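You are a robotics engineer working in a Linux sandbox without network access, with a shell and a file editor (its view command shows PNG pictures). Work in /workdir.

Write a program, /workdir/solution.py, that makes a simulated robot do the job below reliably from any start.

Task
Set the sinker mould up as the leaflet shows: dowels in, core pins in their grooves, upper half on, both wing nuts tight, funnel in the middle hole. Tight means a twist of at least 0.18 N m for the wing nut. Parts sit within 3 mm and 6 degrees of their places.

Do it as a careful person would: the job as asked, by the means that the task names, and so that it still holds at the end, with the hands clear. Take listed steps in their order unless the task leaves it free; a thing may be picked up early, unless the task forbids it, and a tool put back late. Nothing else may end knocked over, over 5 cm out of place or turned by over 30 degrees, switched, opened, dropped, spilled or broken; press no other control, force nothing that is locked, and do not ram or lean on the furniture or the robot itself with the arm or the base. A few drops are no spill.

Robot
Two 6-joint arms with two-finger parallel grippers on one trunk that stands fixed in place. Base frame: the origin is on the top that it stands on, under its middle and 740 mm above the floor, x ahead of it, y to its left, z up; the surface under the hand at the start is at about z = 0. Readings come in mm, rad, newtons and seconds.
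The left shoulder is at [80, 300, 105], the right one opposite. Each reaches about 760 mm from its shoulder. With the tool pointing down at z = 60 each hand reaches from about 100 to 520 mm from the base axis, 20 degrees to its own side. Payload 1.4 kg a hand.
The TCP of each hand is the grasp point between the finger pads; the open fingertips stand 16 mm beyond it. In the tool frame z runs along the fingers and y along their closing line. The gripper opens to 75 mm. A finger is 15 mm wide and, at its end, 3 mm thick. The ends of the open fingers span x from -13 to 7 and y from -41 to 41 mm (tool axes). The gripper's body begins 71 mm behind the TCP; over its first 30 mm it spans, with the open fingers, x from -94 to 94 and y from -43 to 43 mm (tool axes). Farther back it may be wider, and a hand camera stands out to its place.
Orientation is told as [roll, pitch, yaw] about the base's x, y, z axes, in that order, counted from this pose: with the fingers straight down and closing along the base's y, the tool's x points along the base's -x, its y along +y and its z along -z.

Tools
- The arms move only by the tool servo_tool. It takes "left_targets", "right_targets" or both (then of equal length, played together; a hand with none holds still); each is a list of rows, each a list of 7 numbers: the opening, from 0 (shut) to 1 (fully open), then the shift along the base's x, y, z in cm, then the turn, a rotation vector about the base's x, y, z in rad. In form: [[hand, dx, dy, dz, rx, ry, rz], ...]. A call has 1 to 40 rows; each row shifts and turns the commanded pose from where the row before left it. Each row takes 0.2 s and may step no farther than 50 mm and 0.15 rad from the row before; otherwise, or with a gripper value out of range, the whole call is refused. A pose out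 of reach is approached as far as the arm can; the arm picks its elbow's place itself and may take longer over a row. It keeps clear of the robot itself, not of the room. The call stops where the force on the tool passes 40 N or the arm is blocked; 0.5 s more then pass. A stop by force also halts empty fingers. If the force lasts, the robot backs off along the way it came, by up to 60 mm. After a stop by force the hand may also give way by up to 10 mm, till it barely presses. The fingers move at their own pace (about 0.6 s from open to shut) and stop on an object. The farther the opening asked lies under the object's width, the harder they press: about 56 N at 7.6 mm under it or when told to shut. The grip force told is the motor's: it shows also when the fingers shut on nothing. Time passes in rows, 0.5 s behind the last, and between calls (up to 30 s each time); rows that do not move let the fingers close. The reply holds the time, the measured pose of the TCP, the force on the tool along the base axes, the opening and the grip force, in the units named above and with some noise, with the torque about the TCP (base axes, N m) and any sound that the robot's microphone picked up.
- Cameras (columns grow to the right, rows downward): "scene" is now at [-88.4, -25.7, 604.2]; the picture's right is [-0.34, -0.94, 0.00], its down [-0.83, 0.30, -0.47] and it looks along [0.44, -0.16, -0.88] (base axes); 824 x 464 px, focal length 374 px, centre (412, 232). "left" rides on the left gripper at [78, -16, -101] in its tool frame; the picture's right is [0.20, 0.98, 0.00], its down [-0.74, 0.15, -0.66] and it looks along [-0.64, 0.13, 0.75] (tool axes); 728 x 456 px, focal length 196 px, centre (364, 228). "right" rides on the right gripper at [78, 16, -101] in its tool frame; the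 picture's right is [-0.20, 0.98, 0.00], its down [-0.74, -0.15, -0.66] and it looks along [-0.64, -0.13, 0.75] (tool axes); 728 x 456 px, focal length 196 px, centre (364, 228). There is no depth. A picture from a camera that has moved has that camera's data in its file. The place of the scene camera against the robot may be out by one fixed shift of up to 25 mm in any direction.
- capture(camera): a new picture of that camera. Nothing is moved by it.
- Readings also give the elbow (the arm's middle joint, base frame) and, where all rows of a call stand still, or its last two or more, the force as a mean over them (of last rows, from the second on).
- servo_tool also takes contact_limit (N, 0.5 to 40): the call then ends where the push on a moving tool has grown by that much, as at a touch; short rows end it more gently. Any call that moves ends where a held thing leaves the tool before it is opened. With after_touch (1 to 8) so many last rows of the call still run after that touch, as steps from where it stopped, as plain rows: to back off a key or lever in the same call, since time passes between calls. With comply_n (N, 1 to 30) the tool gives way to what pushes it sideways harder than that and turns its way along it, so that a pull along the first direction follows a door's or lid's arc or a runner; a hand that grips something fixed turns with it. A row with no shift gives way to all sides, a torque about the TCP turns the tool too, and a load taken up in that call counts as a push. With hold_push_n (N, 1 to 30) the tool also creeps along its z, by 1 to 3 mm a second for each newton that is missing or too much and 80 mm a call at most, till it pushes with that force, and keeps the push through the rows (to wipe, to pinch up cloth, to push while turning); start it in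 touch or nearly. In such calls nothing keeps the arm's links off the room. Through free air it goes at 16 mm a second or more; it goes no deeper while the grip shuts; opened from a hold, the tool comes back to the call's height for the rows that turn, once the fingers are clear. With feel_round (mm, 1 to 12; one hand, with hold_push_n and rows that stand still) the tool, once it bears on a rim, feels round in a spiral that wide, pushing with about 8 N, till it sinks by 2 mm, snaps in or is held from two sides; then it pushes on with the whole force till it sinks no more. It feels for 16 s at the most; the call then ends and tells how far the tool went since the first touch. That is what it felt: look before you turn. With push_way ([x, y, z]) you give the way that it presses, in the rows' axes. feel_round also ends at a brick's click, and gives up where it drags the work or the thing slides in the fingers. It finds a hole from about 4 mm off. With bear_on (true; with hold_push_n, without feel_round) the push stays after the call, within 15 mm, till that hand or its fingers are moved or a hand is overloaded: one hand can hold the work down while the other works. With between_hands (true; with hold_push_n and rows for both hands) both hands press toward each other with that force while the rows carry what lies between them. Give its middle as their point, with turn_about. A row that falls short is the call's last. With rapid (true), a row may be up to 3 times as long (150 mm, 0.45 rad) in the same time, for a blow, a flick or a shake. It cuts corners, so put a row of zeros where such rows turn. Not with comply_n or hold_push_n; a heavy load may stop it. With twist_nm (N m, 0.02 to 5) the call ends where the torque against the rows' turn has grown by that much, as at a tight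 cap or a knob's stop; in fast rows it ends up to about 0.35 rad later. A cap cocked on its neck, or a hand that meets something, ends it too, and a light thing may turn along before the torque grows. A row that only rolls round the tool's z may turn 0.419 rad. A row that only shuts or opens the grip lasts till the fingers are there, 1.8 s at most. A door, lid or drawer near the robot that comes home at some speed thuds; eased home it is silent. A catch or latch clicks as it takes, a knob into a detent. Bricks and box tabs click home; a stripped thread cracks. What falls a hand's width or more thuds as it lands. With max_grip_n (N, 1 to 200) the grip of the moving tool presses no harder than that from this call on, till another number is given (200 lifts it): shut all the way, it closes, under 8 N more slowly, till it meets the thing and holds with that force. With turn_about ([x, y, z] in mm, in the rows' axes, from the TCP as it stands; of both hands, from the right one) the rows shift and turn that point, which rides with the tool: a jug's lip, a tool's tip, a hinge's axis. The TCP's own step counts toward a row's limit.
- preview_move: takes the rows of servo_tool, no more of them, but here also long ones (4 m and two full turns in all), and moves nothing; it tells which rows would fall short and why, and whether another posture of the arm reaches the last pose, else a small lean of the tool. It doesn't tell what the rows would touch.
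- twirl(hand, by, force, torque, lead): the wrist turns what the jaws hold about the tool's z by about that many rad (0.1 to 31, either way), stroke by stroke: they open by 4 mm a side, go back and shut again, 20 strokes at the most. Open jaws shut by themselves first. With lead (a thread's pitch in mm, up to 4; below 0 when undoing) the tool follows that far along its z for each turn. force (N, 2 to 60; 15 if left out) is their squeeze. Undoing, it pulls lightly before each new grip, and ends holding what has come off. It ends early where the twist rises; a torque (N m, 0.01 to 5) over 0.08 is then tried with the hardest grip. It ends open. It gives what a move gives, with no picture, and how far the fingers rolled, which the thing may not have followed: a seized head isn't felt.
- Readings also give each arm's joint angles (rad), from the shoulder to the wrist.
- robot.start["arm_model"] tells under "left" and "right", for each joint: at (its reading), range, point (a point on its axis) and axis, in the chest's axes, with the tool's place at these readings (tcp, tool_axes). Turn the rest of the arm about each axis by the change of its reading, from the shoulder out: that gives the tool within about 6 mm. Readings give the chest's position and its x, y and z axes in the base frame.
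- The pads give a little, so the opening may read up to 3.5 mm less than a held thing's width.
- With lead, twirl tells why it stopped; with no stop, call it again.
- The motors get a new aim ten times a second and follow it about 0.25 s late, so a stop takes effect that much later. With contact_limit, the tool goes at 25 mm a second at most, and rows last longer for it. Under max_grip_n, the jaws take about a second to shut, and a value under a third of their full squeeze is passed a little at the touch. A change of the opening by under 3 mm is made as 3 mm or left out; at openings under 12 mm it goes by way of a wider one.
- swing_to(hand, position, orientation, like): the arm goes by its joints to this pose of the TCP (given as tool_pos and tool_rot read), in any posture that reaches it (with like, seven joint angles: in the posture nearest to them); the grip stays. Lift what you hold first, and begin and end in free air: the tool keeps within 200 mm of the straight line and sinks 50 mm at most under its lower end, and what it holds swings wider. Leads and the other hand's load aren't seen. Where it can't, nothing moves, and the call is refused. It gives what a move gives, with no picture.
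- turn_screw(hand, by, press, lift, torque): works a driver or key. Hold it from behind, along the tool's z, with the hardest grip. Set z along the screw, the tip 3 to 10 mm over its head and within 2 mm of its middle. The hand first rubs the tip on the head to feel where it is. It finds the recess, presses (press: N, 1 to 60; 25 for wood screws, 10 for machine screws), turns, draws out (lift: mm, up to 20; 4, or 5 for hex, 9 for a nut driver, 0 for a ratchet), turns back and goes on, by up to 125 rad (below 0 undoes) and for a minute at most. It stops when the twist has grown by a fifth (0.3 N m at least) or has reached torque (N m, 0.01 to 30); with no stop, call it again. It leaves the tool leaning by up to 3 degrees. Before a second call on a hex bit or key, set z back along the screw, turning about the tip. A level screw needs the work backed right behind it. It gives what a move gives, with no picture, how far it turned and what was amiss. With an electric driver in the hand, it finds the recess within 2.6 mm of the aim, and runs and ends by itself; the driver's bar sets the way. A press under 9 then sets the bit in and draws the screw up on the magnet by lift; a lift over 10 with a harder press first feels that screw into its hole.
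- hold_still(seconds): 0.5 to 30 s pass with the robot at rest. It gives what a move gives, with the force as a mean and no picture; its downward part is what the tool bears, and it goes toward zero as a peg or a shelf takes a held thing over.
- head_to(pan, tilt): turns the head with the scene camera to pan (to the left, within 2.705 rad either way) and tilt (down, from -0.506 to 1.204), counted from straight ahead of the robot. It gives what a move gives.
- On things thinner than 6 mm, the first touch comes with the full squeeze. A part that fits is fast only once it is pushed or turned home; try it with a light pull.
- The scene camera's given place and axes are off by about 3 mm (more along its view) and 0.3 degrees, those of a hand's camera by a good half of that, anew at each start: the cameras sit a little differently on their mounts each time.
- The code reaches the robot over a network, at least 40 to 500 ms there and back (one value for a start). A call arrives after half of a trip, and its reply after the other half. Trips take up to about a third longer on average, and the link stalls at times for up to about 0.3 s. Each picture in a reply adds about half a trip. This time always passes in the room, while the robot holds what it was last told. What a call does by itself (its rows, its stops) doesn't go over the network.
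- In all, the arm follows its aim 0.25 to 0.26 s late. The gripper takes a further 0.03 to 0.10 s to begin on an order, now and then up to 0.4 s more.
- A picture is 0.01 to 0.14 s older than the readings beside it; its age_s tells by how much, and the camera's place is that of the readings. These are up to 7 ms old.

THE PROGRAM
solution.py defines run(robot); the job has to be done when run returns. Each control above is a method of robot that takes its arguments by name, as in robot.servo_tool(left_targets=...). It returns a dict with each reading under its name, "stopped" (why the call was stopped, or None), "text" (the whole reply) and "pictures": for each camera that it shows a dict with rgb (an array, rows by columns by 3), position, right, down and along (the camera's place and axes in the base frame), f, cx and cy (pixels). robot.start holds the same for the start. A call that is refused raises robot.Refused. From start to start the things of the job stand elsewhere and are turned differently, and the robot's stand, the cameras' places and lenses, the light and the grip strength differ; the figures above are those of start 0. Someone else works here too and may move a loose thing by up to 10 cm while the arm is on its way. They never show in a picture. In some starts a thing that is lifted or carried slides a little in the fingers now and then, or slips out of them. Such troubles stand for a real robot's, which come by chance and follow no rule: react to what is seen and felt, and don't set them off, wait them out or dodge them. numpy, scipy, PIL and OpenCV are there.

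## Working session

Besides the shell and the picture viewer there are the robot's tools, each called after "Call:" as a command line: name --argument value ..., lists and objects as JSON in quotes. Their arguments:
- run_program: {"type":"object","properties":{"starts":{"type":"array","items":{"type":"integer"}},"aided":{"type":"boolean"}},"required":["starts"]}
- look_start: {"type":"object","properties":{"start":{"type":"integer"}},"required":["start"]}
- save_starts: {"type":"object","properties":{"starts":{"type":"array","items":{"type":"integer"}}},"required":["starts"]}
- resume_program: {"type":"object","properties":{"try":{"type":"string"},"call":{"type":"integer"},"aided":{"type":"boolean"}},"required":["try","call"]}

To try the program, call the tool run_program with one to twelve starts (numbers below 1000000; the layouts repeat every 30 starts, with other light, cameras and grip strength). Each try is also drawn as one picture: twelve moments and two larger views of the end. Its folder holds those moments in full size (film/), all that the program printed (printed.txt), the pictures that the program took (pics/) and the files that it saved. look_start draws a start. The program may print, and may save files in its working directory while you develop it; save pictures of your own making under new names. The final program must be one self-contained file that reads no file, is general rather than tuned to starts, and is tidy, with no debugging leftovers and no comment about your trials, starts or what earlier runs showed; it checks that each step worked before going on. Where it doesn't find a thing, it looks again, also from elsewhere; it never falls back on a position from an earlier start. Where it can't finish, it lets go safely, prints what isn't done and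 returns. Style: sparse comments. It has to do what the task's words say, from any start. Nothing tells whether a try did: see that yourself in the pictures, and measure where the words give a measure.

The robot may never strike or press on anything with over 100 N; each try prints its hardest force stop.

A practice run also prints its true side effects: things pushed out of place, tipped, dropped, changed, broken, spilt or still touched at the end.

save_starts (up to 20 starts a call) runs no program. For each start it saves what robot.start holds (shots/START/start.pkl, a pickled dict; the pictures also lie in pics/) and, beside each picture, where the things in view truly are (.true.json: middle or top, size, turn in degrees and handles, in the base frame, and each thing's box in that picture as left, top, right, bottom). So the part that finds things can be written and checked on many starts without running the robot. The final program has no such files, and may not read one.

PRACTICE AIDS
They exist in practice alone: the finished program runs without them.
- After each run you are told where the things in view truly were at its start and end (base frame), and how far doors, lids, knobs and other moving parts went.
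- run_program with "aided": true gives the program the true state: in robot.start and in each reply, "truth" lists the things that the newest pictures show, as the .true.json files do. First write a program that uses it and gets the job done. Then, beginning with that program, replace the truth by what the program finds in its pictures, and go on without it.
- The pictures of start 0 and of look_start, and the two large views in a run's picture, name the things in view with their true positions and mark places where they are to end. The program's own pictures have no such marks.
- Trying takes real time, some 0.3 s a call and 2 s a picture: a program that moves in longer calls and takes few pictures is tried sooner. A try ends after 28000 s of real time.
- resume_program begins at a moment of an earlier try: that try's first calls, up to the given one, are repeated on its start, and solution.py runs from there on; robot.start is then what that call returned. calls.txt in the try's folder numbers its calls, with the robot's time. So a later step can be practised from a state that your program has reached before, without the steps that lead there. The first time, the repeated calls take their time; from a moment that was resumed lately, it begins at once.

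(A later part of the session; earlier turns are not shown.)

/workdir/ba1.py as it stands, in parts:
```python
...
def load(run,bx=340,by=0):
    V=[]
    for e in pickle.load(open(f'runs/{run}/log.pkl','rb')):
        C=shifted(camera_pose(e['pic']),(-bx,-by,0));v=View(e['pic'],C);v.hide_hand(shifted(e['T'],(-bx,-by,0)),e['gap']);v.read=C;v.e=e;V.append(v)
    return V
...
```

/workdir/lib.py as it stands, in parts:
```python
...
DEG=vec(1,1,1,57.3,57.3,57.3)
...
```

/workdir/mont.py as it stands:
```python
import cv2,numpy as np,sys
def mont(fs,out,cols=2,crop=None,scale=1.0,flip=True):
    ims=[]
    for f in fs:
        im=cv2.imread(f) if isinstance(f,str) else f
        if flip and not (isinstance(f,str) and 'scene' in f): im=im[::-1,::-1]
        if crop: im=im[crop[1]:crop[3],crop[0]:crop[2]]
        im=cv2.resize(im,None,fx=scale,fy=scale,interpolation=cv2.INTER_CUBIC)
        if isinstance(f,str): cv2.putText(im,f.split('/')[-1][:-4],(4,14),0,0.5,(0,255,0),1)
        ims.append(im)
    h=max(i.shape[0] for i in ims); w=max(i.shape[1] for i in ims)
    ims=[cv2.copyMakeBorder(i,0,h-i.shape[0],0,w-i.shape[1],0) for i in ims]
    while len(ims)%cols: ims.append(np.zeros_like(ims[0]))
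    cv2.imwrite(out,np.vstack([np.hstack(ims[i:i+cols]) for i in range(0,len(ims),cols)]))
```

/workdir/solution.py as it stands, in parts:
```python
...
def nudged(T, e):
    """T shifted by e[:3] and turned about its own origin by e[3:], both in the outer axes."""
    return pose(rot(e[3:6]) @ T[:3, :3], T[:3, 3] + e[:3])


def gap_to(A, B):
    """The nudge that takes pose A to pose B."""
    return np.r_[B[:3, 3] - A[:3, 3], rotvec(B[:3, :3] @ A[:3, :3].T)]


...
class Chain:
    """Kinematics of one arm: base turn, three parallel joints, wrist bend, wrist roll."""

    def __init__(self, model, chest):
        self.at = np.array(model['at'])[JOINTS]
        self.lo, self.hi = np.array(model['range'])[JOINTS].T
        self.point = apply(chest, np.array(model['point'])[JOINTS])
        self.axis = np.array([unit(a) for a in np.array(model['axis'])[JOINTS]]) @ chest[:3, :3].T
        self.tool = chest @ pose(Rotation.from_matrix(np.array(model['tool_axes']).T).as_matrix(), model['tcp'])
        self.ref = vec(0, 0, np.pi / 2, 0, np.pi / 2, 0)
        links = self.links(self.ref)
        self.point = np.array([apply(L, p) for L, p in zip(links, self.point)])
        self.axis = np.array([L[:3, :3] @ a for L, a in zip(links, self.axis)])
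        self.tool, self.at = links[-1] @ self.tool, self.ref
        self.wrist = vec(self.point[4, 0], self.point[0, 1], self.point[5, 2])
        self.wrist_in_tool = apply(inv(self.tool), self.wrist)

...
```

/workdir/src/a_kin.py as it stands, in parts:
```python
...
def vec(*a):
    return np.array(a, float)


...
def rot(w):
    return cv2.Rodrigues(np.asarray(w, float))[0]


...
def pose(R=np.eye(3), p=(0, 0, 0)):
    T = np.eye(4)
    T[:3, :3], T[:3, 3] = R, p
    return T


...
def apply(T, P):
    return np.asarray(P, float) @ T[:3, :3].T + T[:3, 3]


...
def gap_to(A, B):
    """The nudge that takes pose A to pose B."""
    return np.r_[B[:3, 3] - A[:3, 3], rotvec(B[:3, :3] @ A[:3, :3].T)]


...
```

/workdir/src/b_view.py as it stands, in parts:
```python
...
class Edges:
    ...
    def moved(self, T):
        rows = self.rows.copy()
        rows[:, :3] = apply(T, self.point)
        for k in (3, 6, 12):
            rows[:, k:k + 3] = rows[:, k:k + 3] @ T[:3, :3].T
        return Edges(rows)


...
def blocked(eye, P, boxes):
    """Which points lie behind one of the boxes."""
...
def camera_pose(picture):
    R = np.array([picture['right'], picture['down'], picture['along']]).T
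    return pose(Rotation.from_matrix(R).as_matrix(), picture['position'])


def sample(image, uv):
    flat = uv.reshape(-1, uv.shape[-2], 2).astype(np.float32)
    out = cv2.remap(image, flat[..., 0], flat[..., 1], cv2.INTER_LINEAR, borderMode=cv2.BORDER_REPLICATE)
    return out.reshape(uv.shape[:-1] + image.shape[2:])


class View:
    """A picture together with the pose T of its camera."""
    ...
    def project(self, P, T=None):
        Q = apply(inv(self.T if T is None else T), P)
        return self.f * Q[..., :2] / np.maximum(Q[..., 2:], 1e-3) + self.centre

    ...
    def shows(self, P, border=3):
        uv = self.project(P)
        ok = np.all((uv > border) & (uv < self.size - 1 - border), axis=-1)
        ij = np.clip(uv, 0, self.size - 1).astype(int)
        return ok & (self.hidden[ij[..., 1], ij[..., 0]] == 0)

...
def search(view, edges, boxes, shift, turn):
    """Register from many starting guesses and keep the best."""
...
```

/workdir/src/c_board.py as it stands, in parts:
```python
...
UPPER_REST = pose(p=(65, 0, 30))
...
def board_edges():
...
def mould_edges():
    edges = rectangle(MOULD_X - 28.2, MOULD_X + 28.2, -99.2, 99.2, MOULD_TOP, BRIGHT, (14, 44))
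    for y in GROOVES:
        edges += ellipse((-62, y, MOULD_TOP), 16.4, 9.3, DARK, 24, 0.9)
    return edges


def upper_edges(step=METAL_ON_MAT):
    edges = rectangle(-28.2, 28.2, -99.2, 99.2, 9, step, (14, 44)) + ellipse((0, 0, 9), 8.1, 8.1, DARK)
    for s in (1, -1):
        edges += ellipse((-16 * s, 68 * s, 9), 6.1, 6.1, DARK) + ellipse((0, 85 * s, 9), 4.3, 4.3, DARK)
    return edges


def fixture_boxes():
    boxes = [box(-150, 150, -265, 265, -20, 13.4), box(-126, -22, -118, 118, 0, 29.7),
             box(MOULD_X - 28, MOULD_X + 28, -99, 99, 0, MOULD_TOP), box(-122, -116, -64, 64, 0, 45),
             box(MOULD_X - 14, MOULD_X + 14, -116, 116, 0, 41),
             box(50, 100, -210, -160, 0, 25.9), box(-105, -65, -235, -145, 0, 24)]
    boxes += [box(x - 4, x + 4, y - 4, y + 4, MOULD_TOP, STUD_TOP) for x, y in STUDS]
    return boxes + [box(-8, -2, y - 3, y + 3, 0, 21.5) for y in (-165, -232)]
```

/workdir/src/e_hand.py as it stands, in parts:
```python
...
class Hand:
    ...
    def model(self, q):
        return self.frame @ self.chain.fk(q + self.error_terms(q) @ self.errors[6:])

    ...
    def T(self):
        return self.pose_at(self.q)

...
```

View /workdir/pics/m.png

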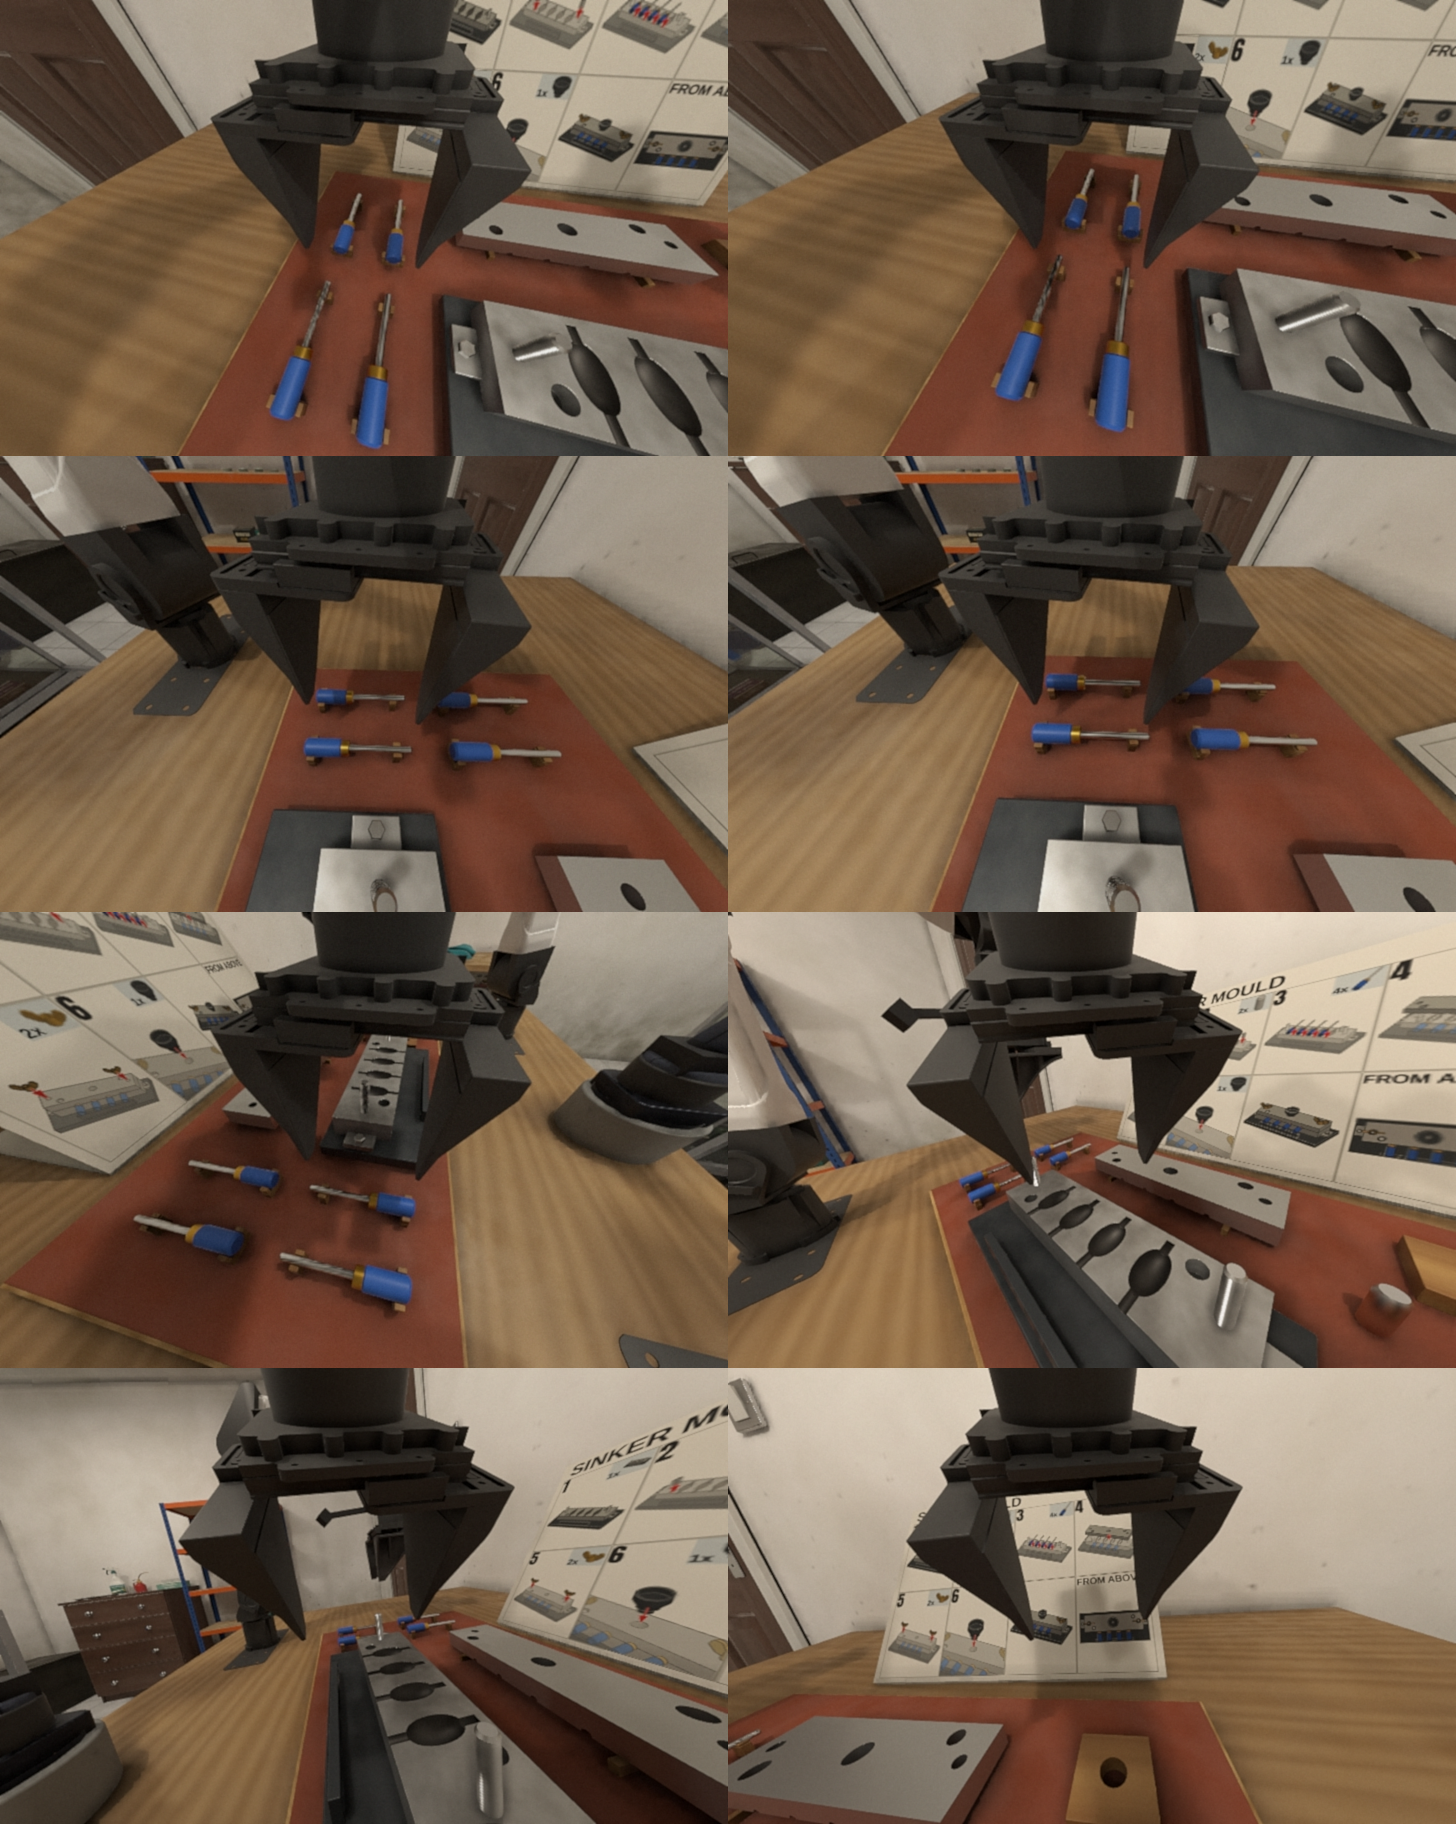

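View /workdir/pics/m2.png

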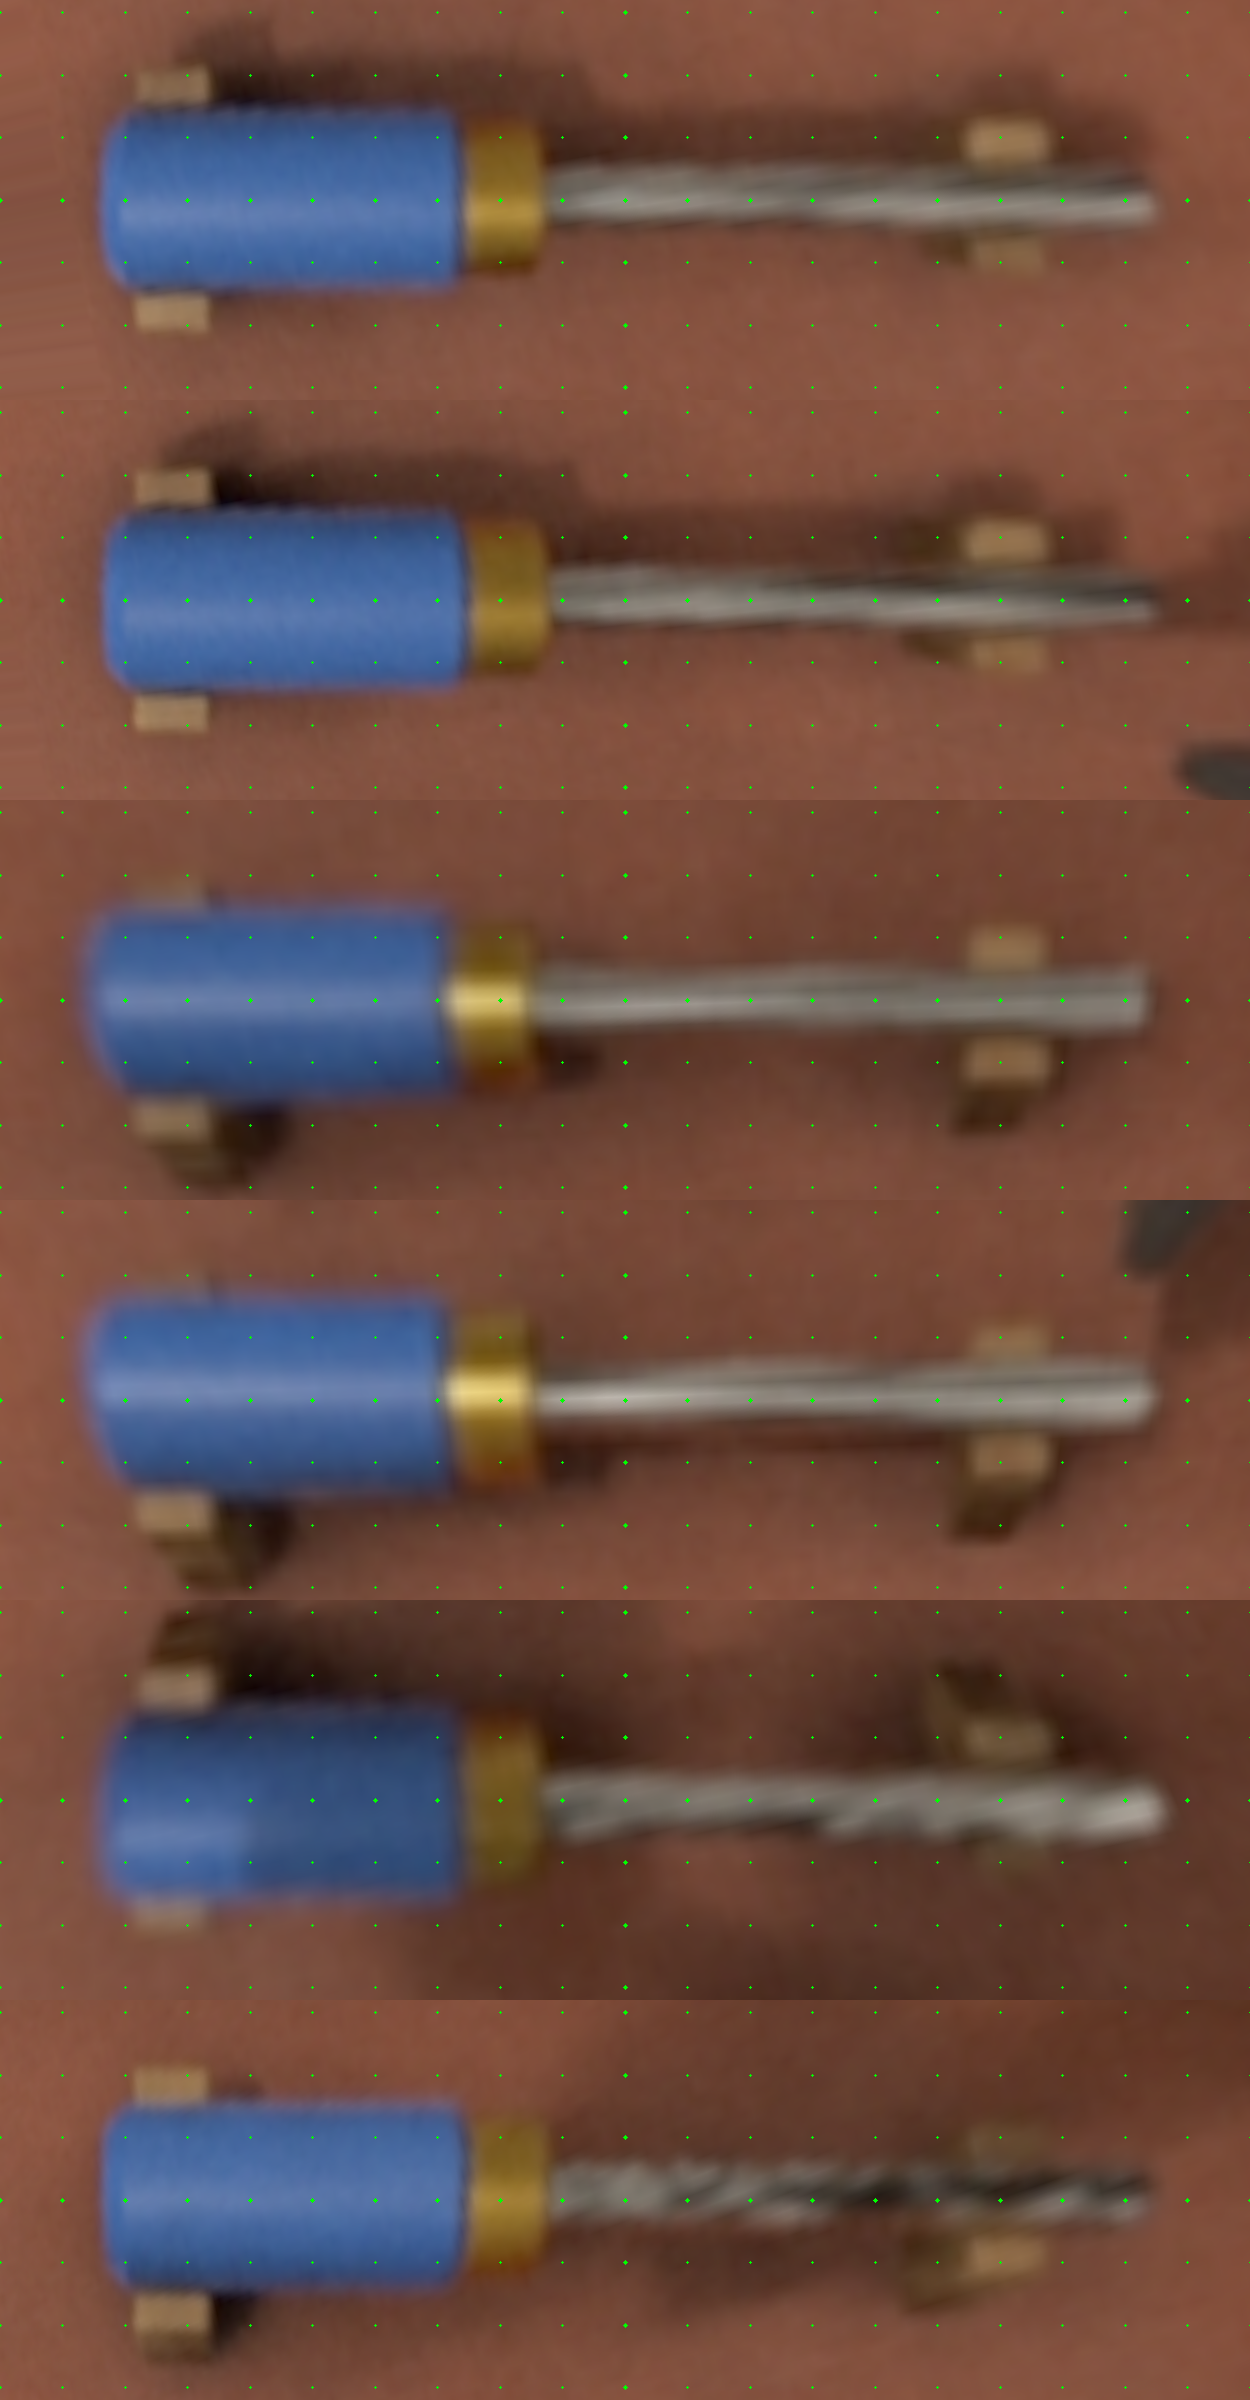

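```bash
cd /workdir
cat > t_scene.py <<'E'
exec(open('lib.py').read())
import json
ims=[]
for s in range(30):
    st=pickle.load(open(f'shots/{s}/start.pkl','rb')); tr=json.load(open(f'shots/{s}/pics/000_scene.true.json'))['things']
    b=[t for t in tr if t['name']=='casting board'][0]['centre']; l=[t for t in tr if t['name']=='mould leaflet']
    p=st['pictures']['scene']; v=View(p,pose(p=(-b[0],-b[1],0))@camera_pose(p)); T0=v.T
    E=board_edges()+mould_edges()+upper_edges().moved(UPPER_REST);B=fixture_boxes()
    g,n,_=search(v,E,B,15,0.01)
    P=np.array([(x,y,14) for x in range(-135,136,10) for y in range(-250,251,10)],float); P=P[v.shows(P)&~blocked(v.T[:3,3],P,B)]
    c=np.median(sample(v.rgb,v.project(P)),0)
    col=lambda *P: np.median(sample(v.rgb,v.project(vec(*P))),0)
    up=col((65,30,39),(65,-30,39),(80,50,39)); tab=col(*[(-190,y,0) for y in range(-150,150,10)])
    print(s,g,n,gap_to(T0,v.T)*DEG,st['head pan, tilt'],c[0],c/c[0],up/c,tab/c,vec(*l[0]['centre'][:2])-b[:2],l[0]['yaw'],l[0]['size'])
    if s%5==0:
        L=pose(rot(np.radians(l[0]['yaw']+90)*Z),(*(vec(*l[0]['centre'][:2])-b[:2]),0))
        im=p['rgb'][:,:,::-1].copy()
        for y in (-210,210):
            for t in np.linspace(0,1,20):
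                u=v.project(apply(L,(-96.5+193*t,y,265*t))); cv2.circle(im,tuple(u.astype(int)),1,(0,255,0),-1)
        ims.append(im)
mont(ims,'pics/m.png',2,None,1,False)
E
python3 t_scene.py
```

```text
0 832 879 [ 4.67  5.88  3.46 -0.07  0.4   0.03] [-0.346, 1.082] 121.76971 [1.   0.56 0.4 ] [1.27 2.16 2.74] [1.28 1.76 1.57] [282. -29.] -88.0 [420.0, 193.0, 265.0]
1 866 879 [-14.06   4.42  -4.24   0.06  -0.07  -0.17] [0.155, 1.107] 127.36852 [1.   0.53 0.38] [1.27 2.16 2.7 ] [1.27 1.75 1.57] [275.   9.] -92.0 [420.0, 193.0, 265.0]
2 867 879 [-13.22   2.99  -0.9    0.08  -0.13  -0.02] [-0.323, 0.962] 129.18057 [1.   0.57 0.44] [1.27 2.16 2.68] [1.25 1.71 1.52] [288.  27.] -89.0 [420.0, 193.0, 265.0]
3 865 879 [-11.24  -5.43  -4.39   0.22   0.19   0.05] [-0.079, 0.859] 127.28907 [1.   0.56 0.43] [1.23 2.09 2.59] [1.23 1.68 1.49] [292.  11.] -90.0 [420.0, 193.0, 265.0]
4 862 873 [ -5.27 -11.24 -13.8    0.11   0.12  -0.06] [0.019, 1.065] 118.54123 [1.   0.59 0.48] [1.24 2.1  2.58] [1.24 1.71 1.52] [278.  25.] -92.0 [420.0, 193.0, 265.0]
5 864 880 [ 12.71  -8.41 -11.01   0.42  -0.09   0.04] [-0.033, 0.976] 122.05787 [1.   0.56 0.42] [1.27 2.16 2.69] [1.25 1.72 1.53] [273.  -1.] -87.0 [420.0, 193.0, 265.0]
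6 864 880 [ 7.64  2.47 -2.25  0.   -0.22 -0.11] [0.103, 1.002] 111.96209 [1.   0.59 0.47] [1.28 2.16 2.67] [1.26 1.72 1.54] [278.  -1.] -90.0 [420.0, 193.0, 265.0]
7 870 879 [-2.86 12.31  0.94  0.08 -0.27 -0.05] [-0.426, 1.133] 131.2854 [1.   0.58 0.45] [1.27 2.16 2.67] [1.24 1.7  1.52] [279. -16.] -88.0 [420.0, 193.0, 265.0]
8 855 874 [ 5.3  -6.17 -3.03  0.06  0.08 -0.15] [0.099, 1.018] 124.38371 [1.   0.59 0.45] [1.25 2.11 2.62] [1.24 1.7  1.53] [267.  41.] -91.0 [420.0, 193.0, 265.0]
9 857 879 [ -2.29 -11.63  -6.32   0.02  -0.07   0.24] [-0.34, 0.911] 146.97183 [1.   0.57 0.45] [1.24 2.09 2.56] [1.23 1.7  1.51] [286.  -3.] -90.0 [420.0, 193.0, 265.0]
10 843 879 [-20.69   1.51  -1.64   0.02  -0.27   0.16] [0.183, 1.07] 117.49049 [1.   0.56 0.43] [1.28 2.19 2.74] [1.23 1.72 1.51] [265.   4.] -90.0 [420.0, 193.0, 265.0]
11 867 874 [-7.69  8.6  -8.7  -0.13  0.15 -0.3 ] [-0.183, 0.997] 120.43029 [1.   0.59 0.49] [1.27 2.14 2.6 ] [1.27 1.72 1.52] [283.   4.] -90.0 [420.0, 193.0, 265.0]
12 860 874 [-16.7    2.67  -0.91  -0.04   0.06  -0.13] [0.016, 1.059] 140.26532 [1.   0.57 0.43] [1.24 2.09 2.59] [1.22 1.67 1.5 ] [280.   0.] -90.0 [420.0, 193.0, 265.0]
13 871 879 [ 7.04  0.88 -6.04  0.24  0.07  0.08] [-0.182, 0.991] 138.47057 [1.   0.59 0.46] [1.29 2.15 2.66] [1.26 1.71 1.52] [287. -93.] -91.0 [420.0, 193.0, 265.0]
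14 868 879 [ -1.35 -12.62  -3.21   0.04   0.1    0.21] [-0.024, 0.983] 135.882 [1.  0.6 0.5] [1.25 2.1  2.56] [1.22 1.69 1.49] [273.  24.] -91.0 [420.0, 193.0, 265.0]
15 863 879 [14.2   3.27 -9.24 -0.02  0.12  0.05] [0.147, 1.012] 117.46958 [1.   0.56 0.43] [1.25 2.1  2.62] [1.25 1.7  1.54] [280.   0.] -90.0 [420.0, 193.0, 265.0]
16 861 874 [ 6.21 -1.1  -0.1   0.25 -0.2   0.29] [0.103, 1.044] 135.43132 [1.   0.59 0.45] [1.24 2.07 2.57] [1.22 1.67 1.5 ] [269. -57.] -89.0 [420.0, 193.0, 265.0]
17 868 879 [-11.14   3.58  -8.04   0.26  -0.12   0.01] [-0.26, 0.963] 115.82661 [1.   0.57 0.44] [1.22 2.07 2.61] [1.24 1.71 1.51] [274. -28.] -88.0 [420.0, 193.0, 265.0]
18 868 879 [  1.08 -11.34  -6.92   0.21   0.09   0.12] [0.066, 1.201] 116.60455 [1.   0.57 0.44] [1.29 2.18 2.7 ] [1.26 1.73 1.55] [287.  -3.] -90.0 [420.0, 193.0, 265.0]
19 843 879 [ -9.85 -12.01  -9.11   0.28   0.39   0.07] [0.003, 1.026] 124.50247 [1.   0.56 0.43] [1.27 2.16 2.65] [1.25 1.73 1.52] [289.  68.] -90.0 [420.0, 193.0, 265.0]
20 864 877 [-5.79  4.47 -3.09 -0.08 -0.05 -0.03] [0.009, 0.997] 137.79196 [1.   0.59 0.48] [1.26 2.09 2.53] [1.26 1.72 1.5 ] [286. -96.] -92.0 [420.0, 193.0, 265.0]
21 863 879 [-7.06 12.25 -7.69  0.14 -0.05  0.1 ] [-0.588, 1.093] 106.00456 [1.   0.6  0.49] [1.29 2.18 2.67] [1.3  1.75 1.55] [288. -63.] -91.0 [420.0, 193.0, 265.0]
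22 849 874 [ 6.01 11.65 -8.31  0.09  0.32  0.25] [-0.056, 1.014] 127.94539 [1.   0.57 0.42] [1.25 2.13 2.67] [1.22 1.67 1.49] [285.  -6.] -89.0 [420.0, 193.0, 265.0]
23 840 879 [-2.92 -6.13  0.19  0.25 -0.23 -0.11] [-0.346, 0.993] 123.308365 [1.   0.6  0.47] [1.26 2.13 2.64] [1.24 1.7  1.5 ] [272.  -3.] -90.0 [420.0, 193.0, 265.0]
24 864 874 [-6.57  9.24 -4.74 -0.07 -0.2   0.03] [-0.134, 0.923] 144.14719 [1.   0.57 0.45] [1.25 2.09 2.57] [1.26 1.72 1.54] [280.   0.] -90.0 [420.0, 193.0, 265.0]
25 863 879 [-17.99   2.07  -8.41   0.03  -0.21  -0.36] [-0.014, 1.133] 111.45458 [1.   0.58 0.46] [1.25 2.1  2.58] [1.23 1.68 1.47] [278.  -8.] -92.0 [420.0, 193.0, 265.0]
26 830 879 [-18.09   5.53  -5.    -0.25   0.22  -0.13] [0.066, 1.023] 119.21804 [1.   0.58 0.48] [1.27 2.15 2.59] [1.27 1.76 1.54] [278. -43.] -93.0 [420.0, 193.0, 265.0]
27 829 879 [-15.79   7.82  -3.78  -0.04   0.25   0.2 ] [0.12, 1.082] 138.98906 [1.   0.59 0.47] [1.24 2.11 2.57] [1.23 1.71 1.5 ] [276.  -4.] -90.0 [420.0, 193.0, 265.0]
28 871 879 [13.85 -1.55 -7.26  0.11 -0.31  0.03] [-0.365, 0.942] 132.10889 [1.   0.6  0.48] [1.27 2.13 2.62] [1.25 1.71 1.53] [280.   0.] -90.0 [420.0, 193.0, 265.0]
29 860 874 [  1.98 -11.73  -9.54  -0.07   0.18  -0.17] [0.08, 1.056] 138.4942 [1.   0.59 0.47] [1.25 2.1  2.58] [1.24 1.71 1.53] [273.  11.] -92.0 [420.0, 193.0, 265.0]
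```

View /workdir/pics/m.png

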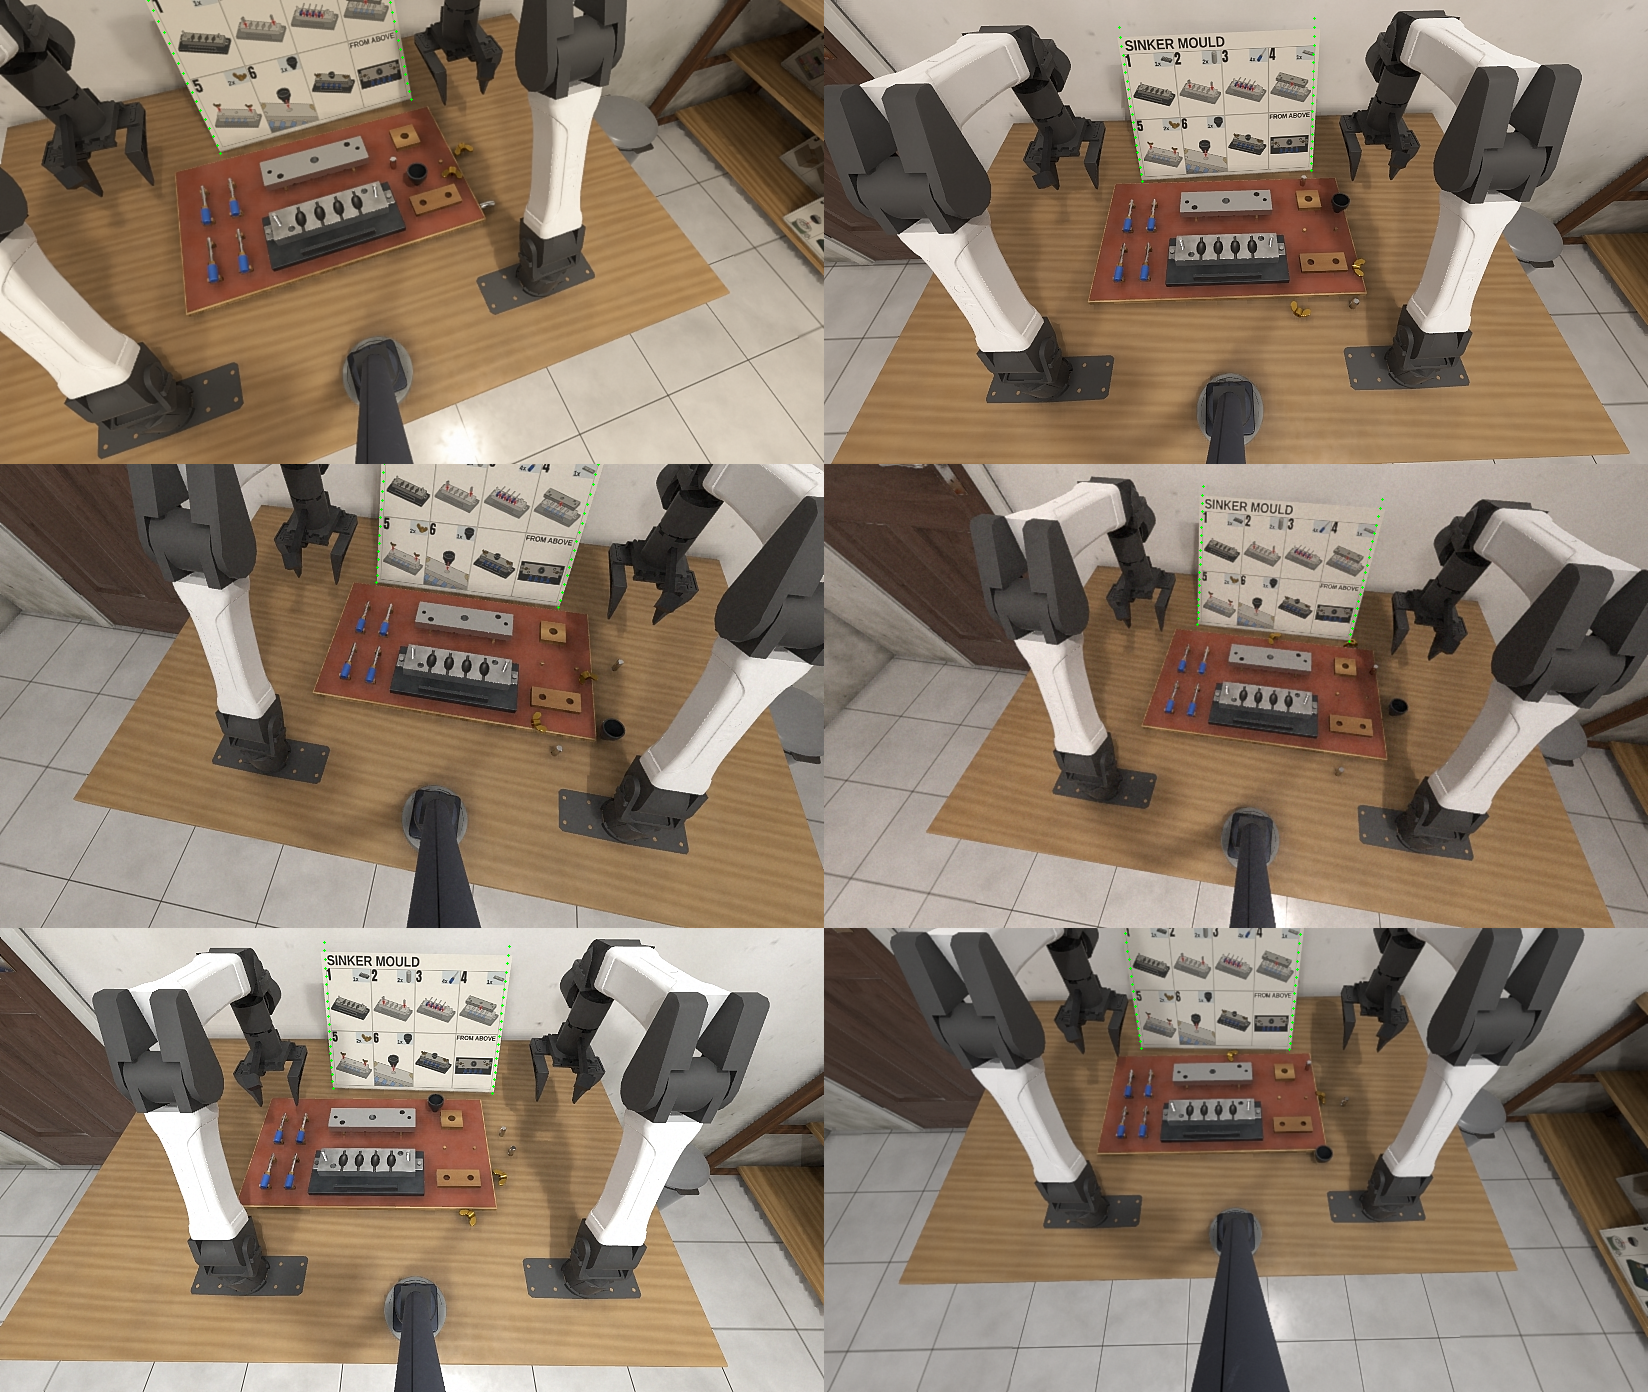

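```bash
cd /workdir && cp -r src src_old && cat > src/a_kin.py <<'E'
"""Sets up the sinker mould: dowels, core pins, upper half, wing nuts, funnel."""
import cv2
import numpy as np
from scipy.spatial.transform import Rotation

X, Y, Z = np.eye(3)
DOWN = np.diag([-1.0, 1.0, -1.0])
JOINTS = [0, 1, 3, 4, 5, 6]


class Trouble(Exception):
    pass


# ---------------------------------------------------------------- poses (single or stacked 4 x 4, in mm)

def vec(*a):
    return np.array(a, float)


def norm(v):
    return np.linalg.norm(v, axis=-1)


def unit(v):
    return np.asarray(v, float) / (norm(v)[..., None] + 1e-12)


def rot(w):
    w = np.asarray(w, float)
    if w.ndim == 1:
        return cv2.Rodrigues(w)[0]
    return Rotation.from_rotvec(w.reshape(-1, 3)).as_matrix().reshape(w.shape + (3,))


def about(axis, angle):
    return rot(np.multiply.outer(angle, axis))


def rotvec(R):
    return Rotation.from_matrix(R[..., :3, :3]).as_rotvec()


def pose(R=np.eye(3), p=(0, 0, 0)):
    T = np.zeros(np.broadcast_shapes(np.shape(R)[:-2], np.shape(p)[:-1]) + (4, 4))
    T[..., :3, :3], T[..., :3, 3], T[..., 3, 3] = R, p, 1
    return T


def inv(T):
    R = np.swapaxes(T[..., :3, :3], -1, -2)
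    return pose(R, -(R @ T[..., :3, 3:])[..., 0])


def apply(T, P):
    P = np.asarray(P, float)
    shift = T[..., :3, 3] if P.ndim == 1 else T[..., None, :3, 3]
    return P @ np.swapaxes(T[..., :3, :3], -1, -2) + shift


def shifted(T, d):
    return pose(T[..., :3, :3], T[..., :3, 3] + d)


def nudged(T, e):
    """T shifted by e[:3] and turned about its own origin by e[3:], both in the outer axes."""
    return pose(rot(e[..., 3:6]) @ T[..., :3, :3], T[..., :3, 3] + e[..., :3])


def gap_to(A, B):
    """The nudge that takes pose A to pose B."""
    return np.concatenate([B[..., :3, 3] - A[..., :3, 3], rotvec(B @ inv(A))], -1)


def swing(a, b):
    """The shortest turn that takes direction a to direction b."""
    return rot(unit(np.cross(a, b)) * np.arccos(np.clip(a @ b, -1, 1)))


def wrap(a, period=2 * np.pi):
    return (a + period / 2) % period - period / 2


def circle(n):
    return np.arange(n) * 2 * np.pi / n


def grid(*axes):
    return np.stack(np.meshgrid(*axes, indexing='ij'), -1).reshape(-1, len(axes)).astype(float)


def hand_pose(p, yaw=0.0, pitch=0.0):
    """Fingers down, then pitched about the closing line and turned about the vertical."""
    return pose(about(Z, yaw) @ about(Y, pitch) @ DOWN, p)


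class Chain:
    """Kinematics of one arm: base turn, three parallel joints, wrist bend, wrist roll."""

    def __init__(self, model, chest):
        self.at = np.array(model['at'])[JOINTS]
        self.lo, self.hi = np.array(model['range'])[JOINTS].T
        self.point = apply(chest, np.array(model['point'])[JOINTS])
        self.axis = unit(np.array(model['axis'])[JOINTS]) @ chest[:3, :3].T
        self.tool = chest @ pose(Rotation.from_matrix(np.array(model['tool_axes']).T).as_matrix(), model['tcp'])
        straight = vec(0, 0, np.pi / 2, 0, np.pi / 2, 0)
        links = self.links(straight)
        self.point = np.array([apply(L, p) for L, p in zip(links, self.point)])
        self.axis = np.array([L[:3, :3] @ a for L, a in zip(links, self.axis)])
        self.tool, self.at = links[-1] @ self.tool, straight
        self.wrist = vec(self.point[4, 0], self.point[0, 1], self.point[5, 2])
        self.wrist_in_tool = apply(inv(self.tool), self.wrist)

    def links(self, q):
        T, out = np.eye(4), []
        for k, (a, p) in enumerate(zip(self.axis, self.point)):
            R = about(a, q[..., k] - self.at[k])
            T = T @ pose(R, p - R @ p)
            out.append(T)
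        return out

    def fk(self, q):
        return self.links(q)[-1] @ self.tool

    def jacobian(self, q):
        links = self.links(q)
        tcp = (links[-1] @ self.tool)[:3, 3]
        axes = np.array([L[:3, :3] @ a for L, a in zip(links, self.axis)])
        points = np.array([apply(L, p) for L, p in zip(links, self.point)])
        return np.vstack([np.cross(axes, tcp - points).T, axes.T])

    def ik(self, T):
        """Elbow-up joint angles for a tool pose; beyond the arm's length the elbow comes out straight."""
        w = apply(T, self.wrist_in_tool) - self.point[0]
        turn = np.arctan2(w[..., 1], w[..., 0])
        R = about(Z, -turn) @ T[..., :3, :3]
        pitch = wrap(np.arctan2(-R[..., 2, 2], R[..., 0, 2]))
        bend = np.arcsin(np.clip(R[..., 1, 2], -1, 1))
        rest = np.swapaxes(about(Y, pitch) @ about(Z, bend) @ self.tool[:3, :3], -1, -2) @ R
        roll = np.arctan2(rest[..., 1, 0], rest[..., 0, 0])
        w = np.stack([norm(w[..., :2]), 0 * turn, w[..., 2]], -1) + self.point[0]
        d = w - about(Y, pitch) @ (self.wrist - self.point[3]) - self.point[1]
        upper, fore = self.point[2] - self.point[1], self.point[3] - self.point[2]
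        a, b, c = (norm(v[..., ::2]) for v in (upper, fore, d))
        elbow = np.arccos(np.clip((c * c - a * a - b * b) / (2 * a * b), -1, 1))
        lean = np.arctan2(d[..., 0], d[..., 2]) - np.arctan2(b * np.sin(elbow), a + b * np.cos(elbow))
        q2 = lean - np.arctan2(upper[0], upper[2])
        q3 = lean + elbow - np.arctan2(fore[0], fore[2]) - q2
        return self.at + np.stack([turn * self.axis[0, 2], q2, q3, pitch - q2 - q3, bend * self.axis[4, 2],
                                   roll * np.sign(self.axis[5] @ self.tool[:3, 2])], -1)

    def margin(self, q):
        """How far (rad) the tightest joint is from its end; below 0 out of reach."""
        return np.minimum(np.minimum(q - self.lo, self.hi - q).min(-1), q[..., 2] - 0.55)
E
python3 - <<'E'
exec(open('/workdir/src/a_kin.py').read())
import pickle,time
np.set_printoptions(precision=3,suppress=True,linewidth=170)
st=pickle.load(open('/workdir/shots/0/start.pkl','rb'))
for side in ('left','right'):
    c=Chain(st['arm_model'][side],pose(p=(0,0,105)))
    print(c.lo,c.hi);print(c.point,c.axis,c.wrist_in_tool)
    q=np.random.uniform(c.lo,c.hi,(5000,6));q=q[(c.margin(q)>0)]
    t=time.time();T=c.fk(q);q2=c.ik(T);print(time.time()-t,len(q),np.mean(np.abs(q-q2).max(1)<0.02),np.abs(c.ik(c.fk(q[0]))-q[0]))
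    print(c.ik(hand_pose((900,0,0))))
E
ls runs/008_start0/film
```

```text
[-2.583 -1.536  0.035 -1.536  0.035 -2.059] [3.019 2.059 3.054 1.536 3.107 2.059]
[[ 60.    300.     64.1  ]
 [ 80.001 299.936 105.   ]
 [ 79.993 300.009 368.993]
 [324.99  300.025 429.014]
 [398.906 299.989 468.534]
 [434.298 300.003 429.069]] [[ 0.  0. -1.]
 [-0.  1.  0.]
 [-0.  1.  0.]
 [-0.  1. -0.]
 [-0. -0.  1.]
 [-1. -0. -0.]] [ -43.997   -0.028 -166.345]
0.0076258182525634766 4115 0.7722964763061968 [0. 0. 0. 0. 0. 0.]
[0.327 1.424 0.24  1.478 1.571 0.327]
[-2.583 -1.536  0.035 -1.536  0.035 -2.059] [3.019 2.059 3.054 1.536 3.107 2.059]
[[  60.    -300.      64.1  ]
 [  80.    -300.026  105.   ]
 [  79.969 -299.96   369.036]
 [ 324.992 -299.94   429.019]
 [ 399.059 -299.977  468.522]
 [ 434.339 -300.008  429.045]] [[ 0.  0.  1.]
 [ 0.  1.  0.]
 [ 0.  1. -0.]
 [ 0.  1. -0.]
 [-0. -0. -1.]
 [ 1. -0.  0.]] [ -44.049   -0.008 -166.24 ]
0.007497310638427734 4152 0.7764932562620424 [0. 0. 0. 0. 0. 0.]
[0.327 1.424 0.24  1.478 1.571 0.327]
00_0s.png
01_5s.png
02_16s.png
03_21s.png
04_28s.png
05_41s.png
06_46s.png
07_56s.png
08_64s.png
09_70s.png
10_83s.png
11_83s.png
```

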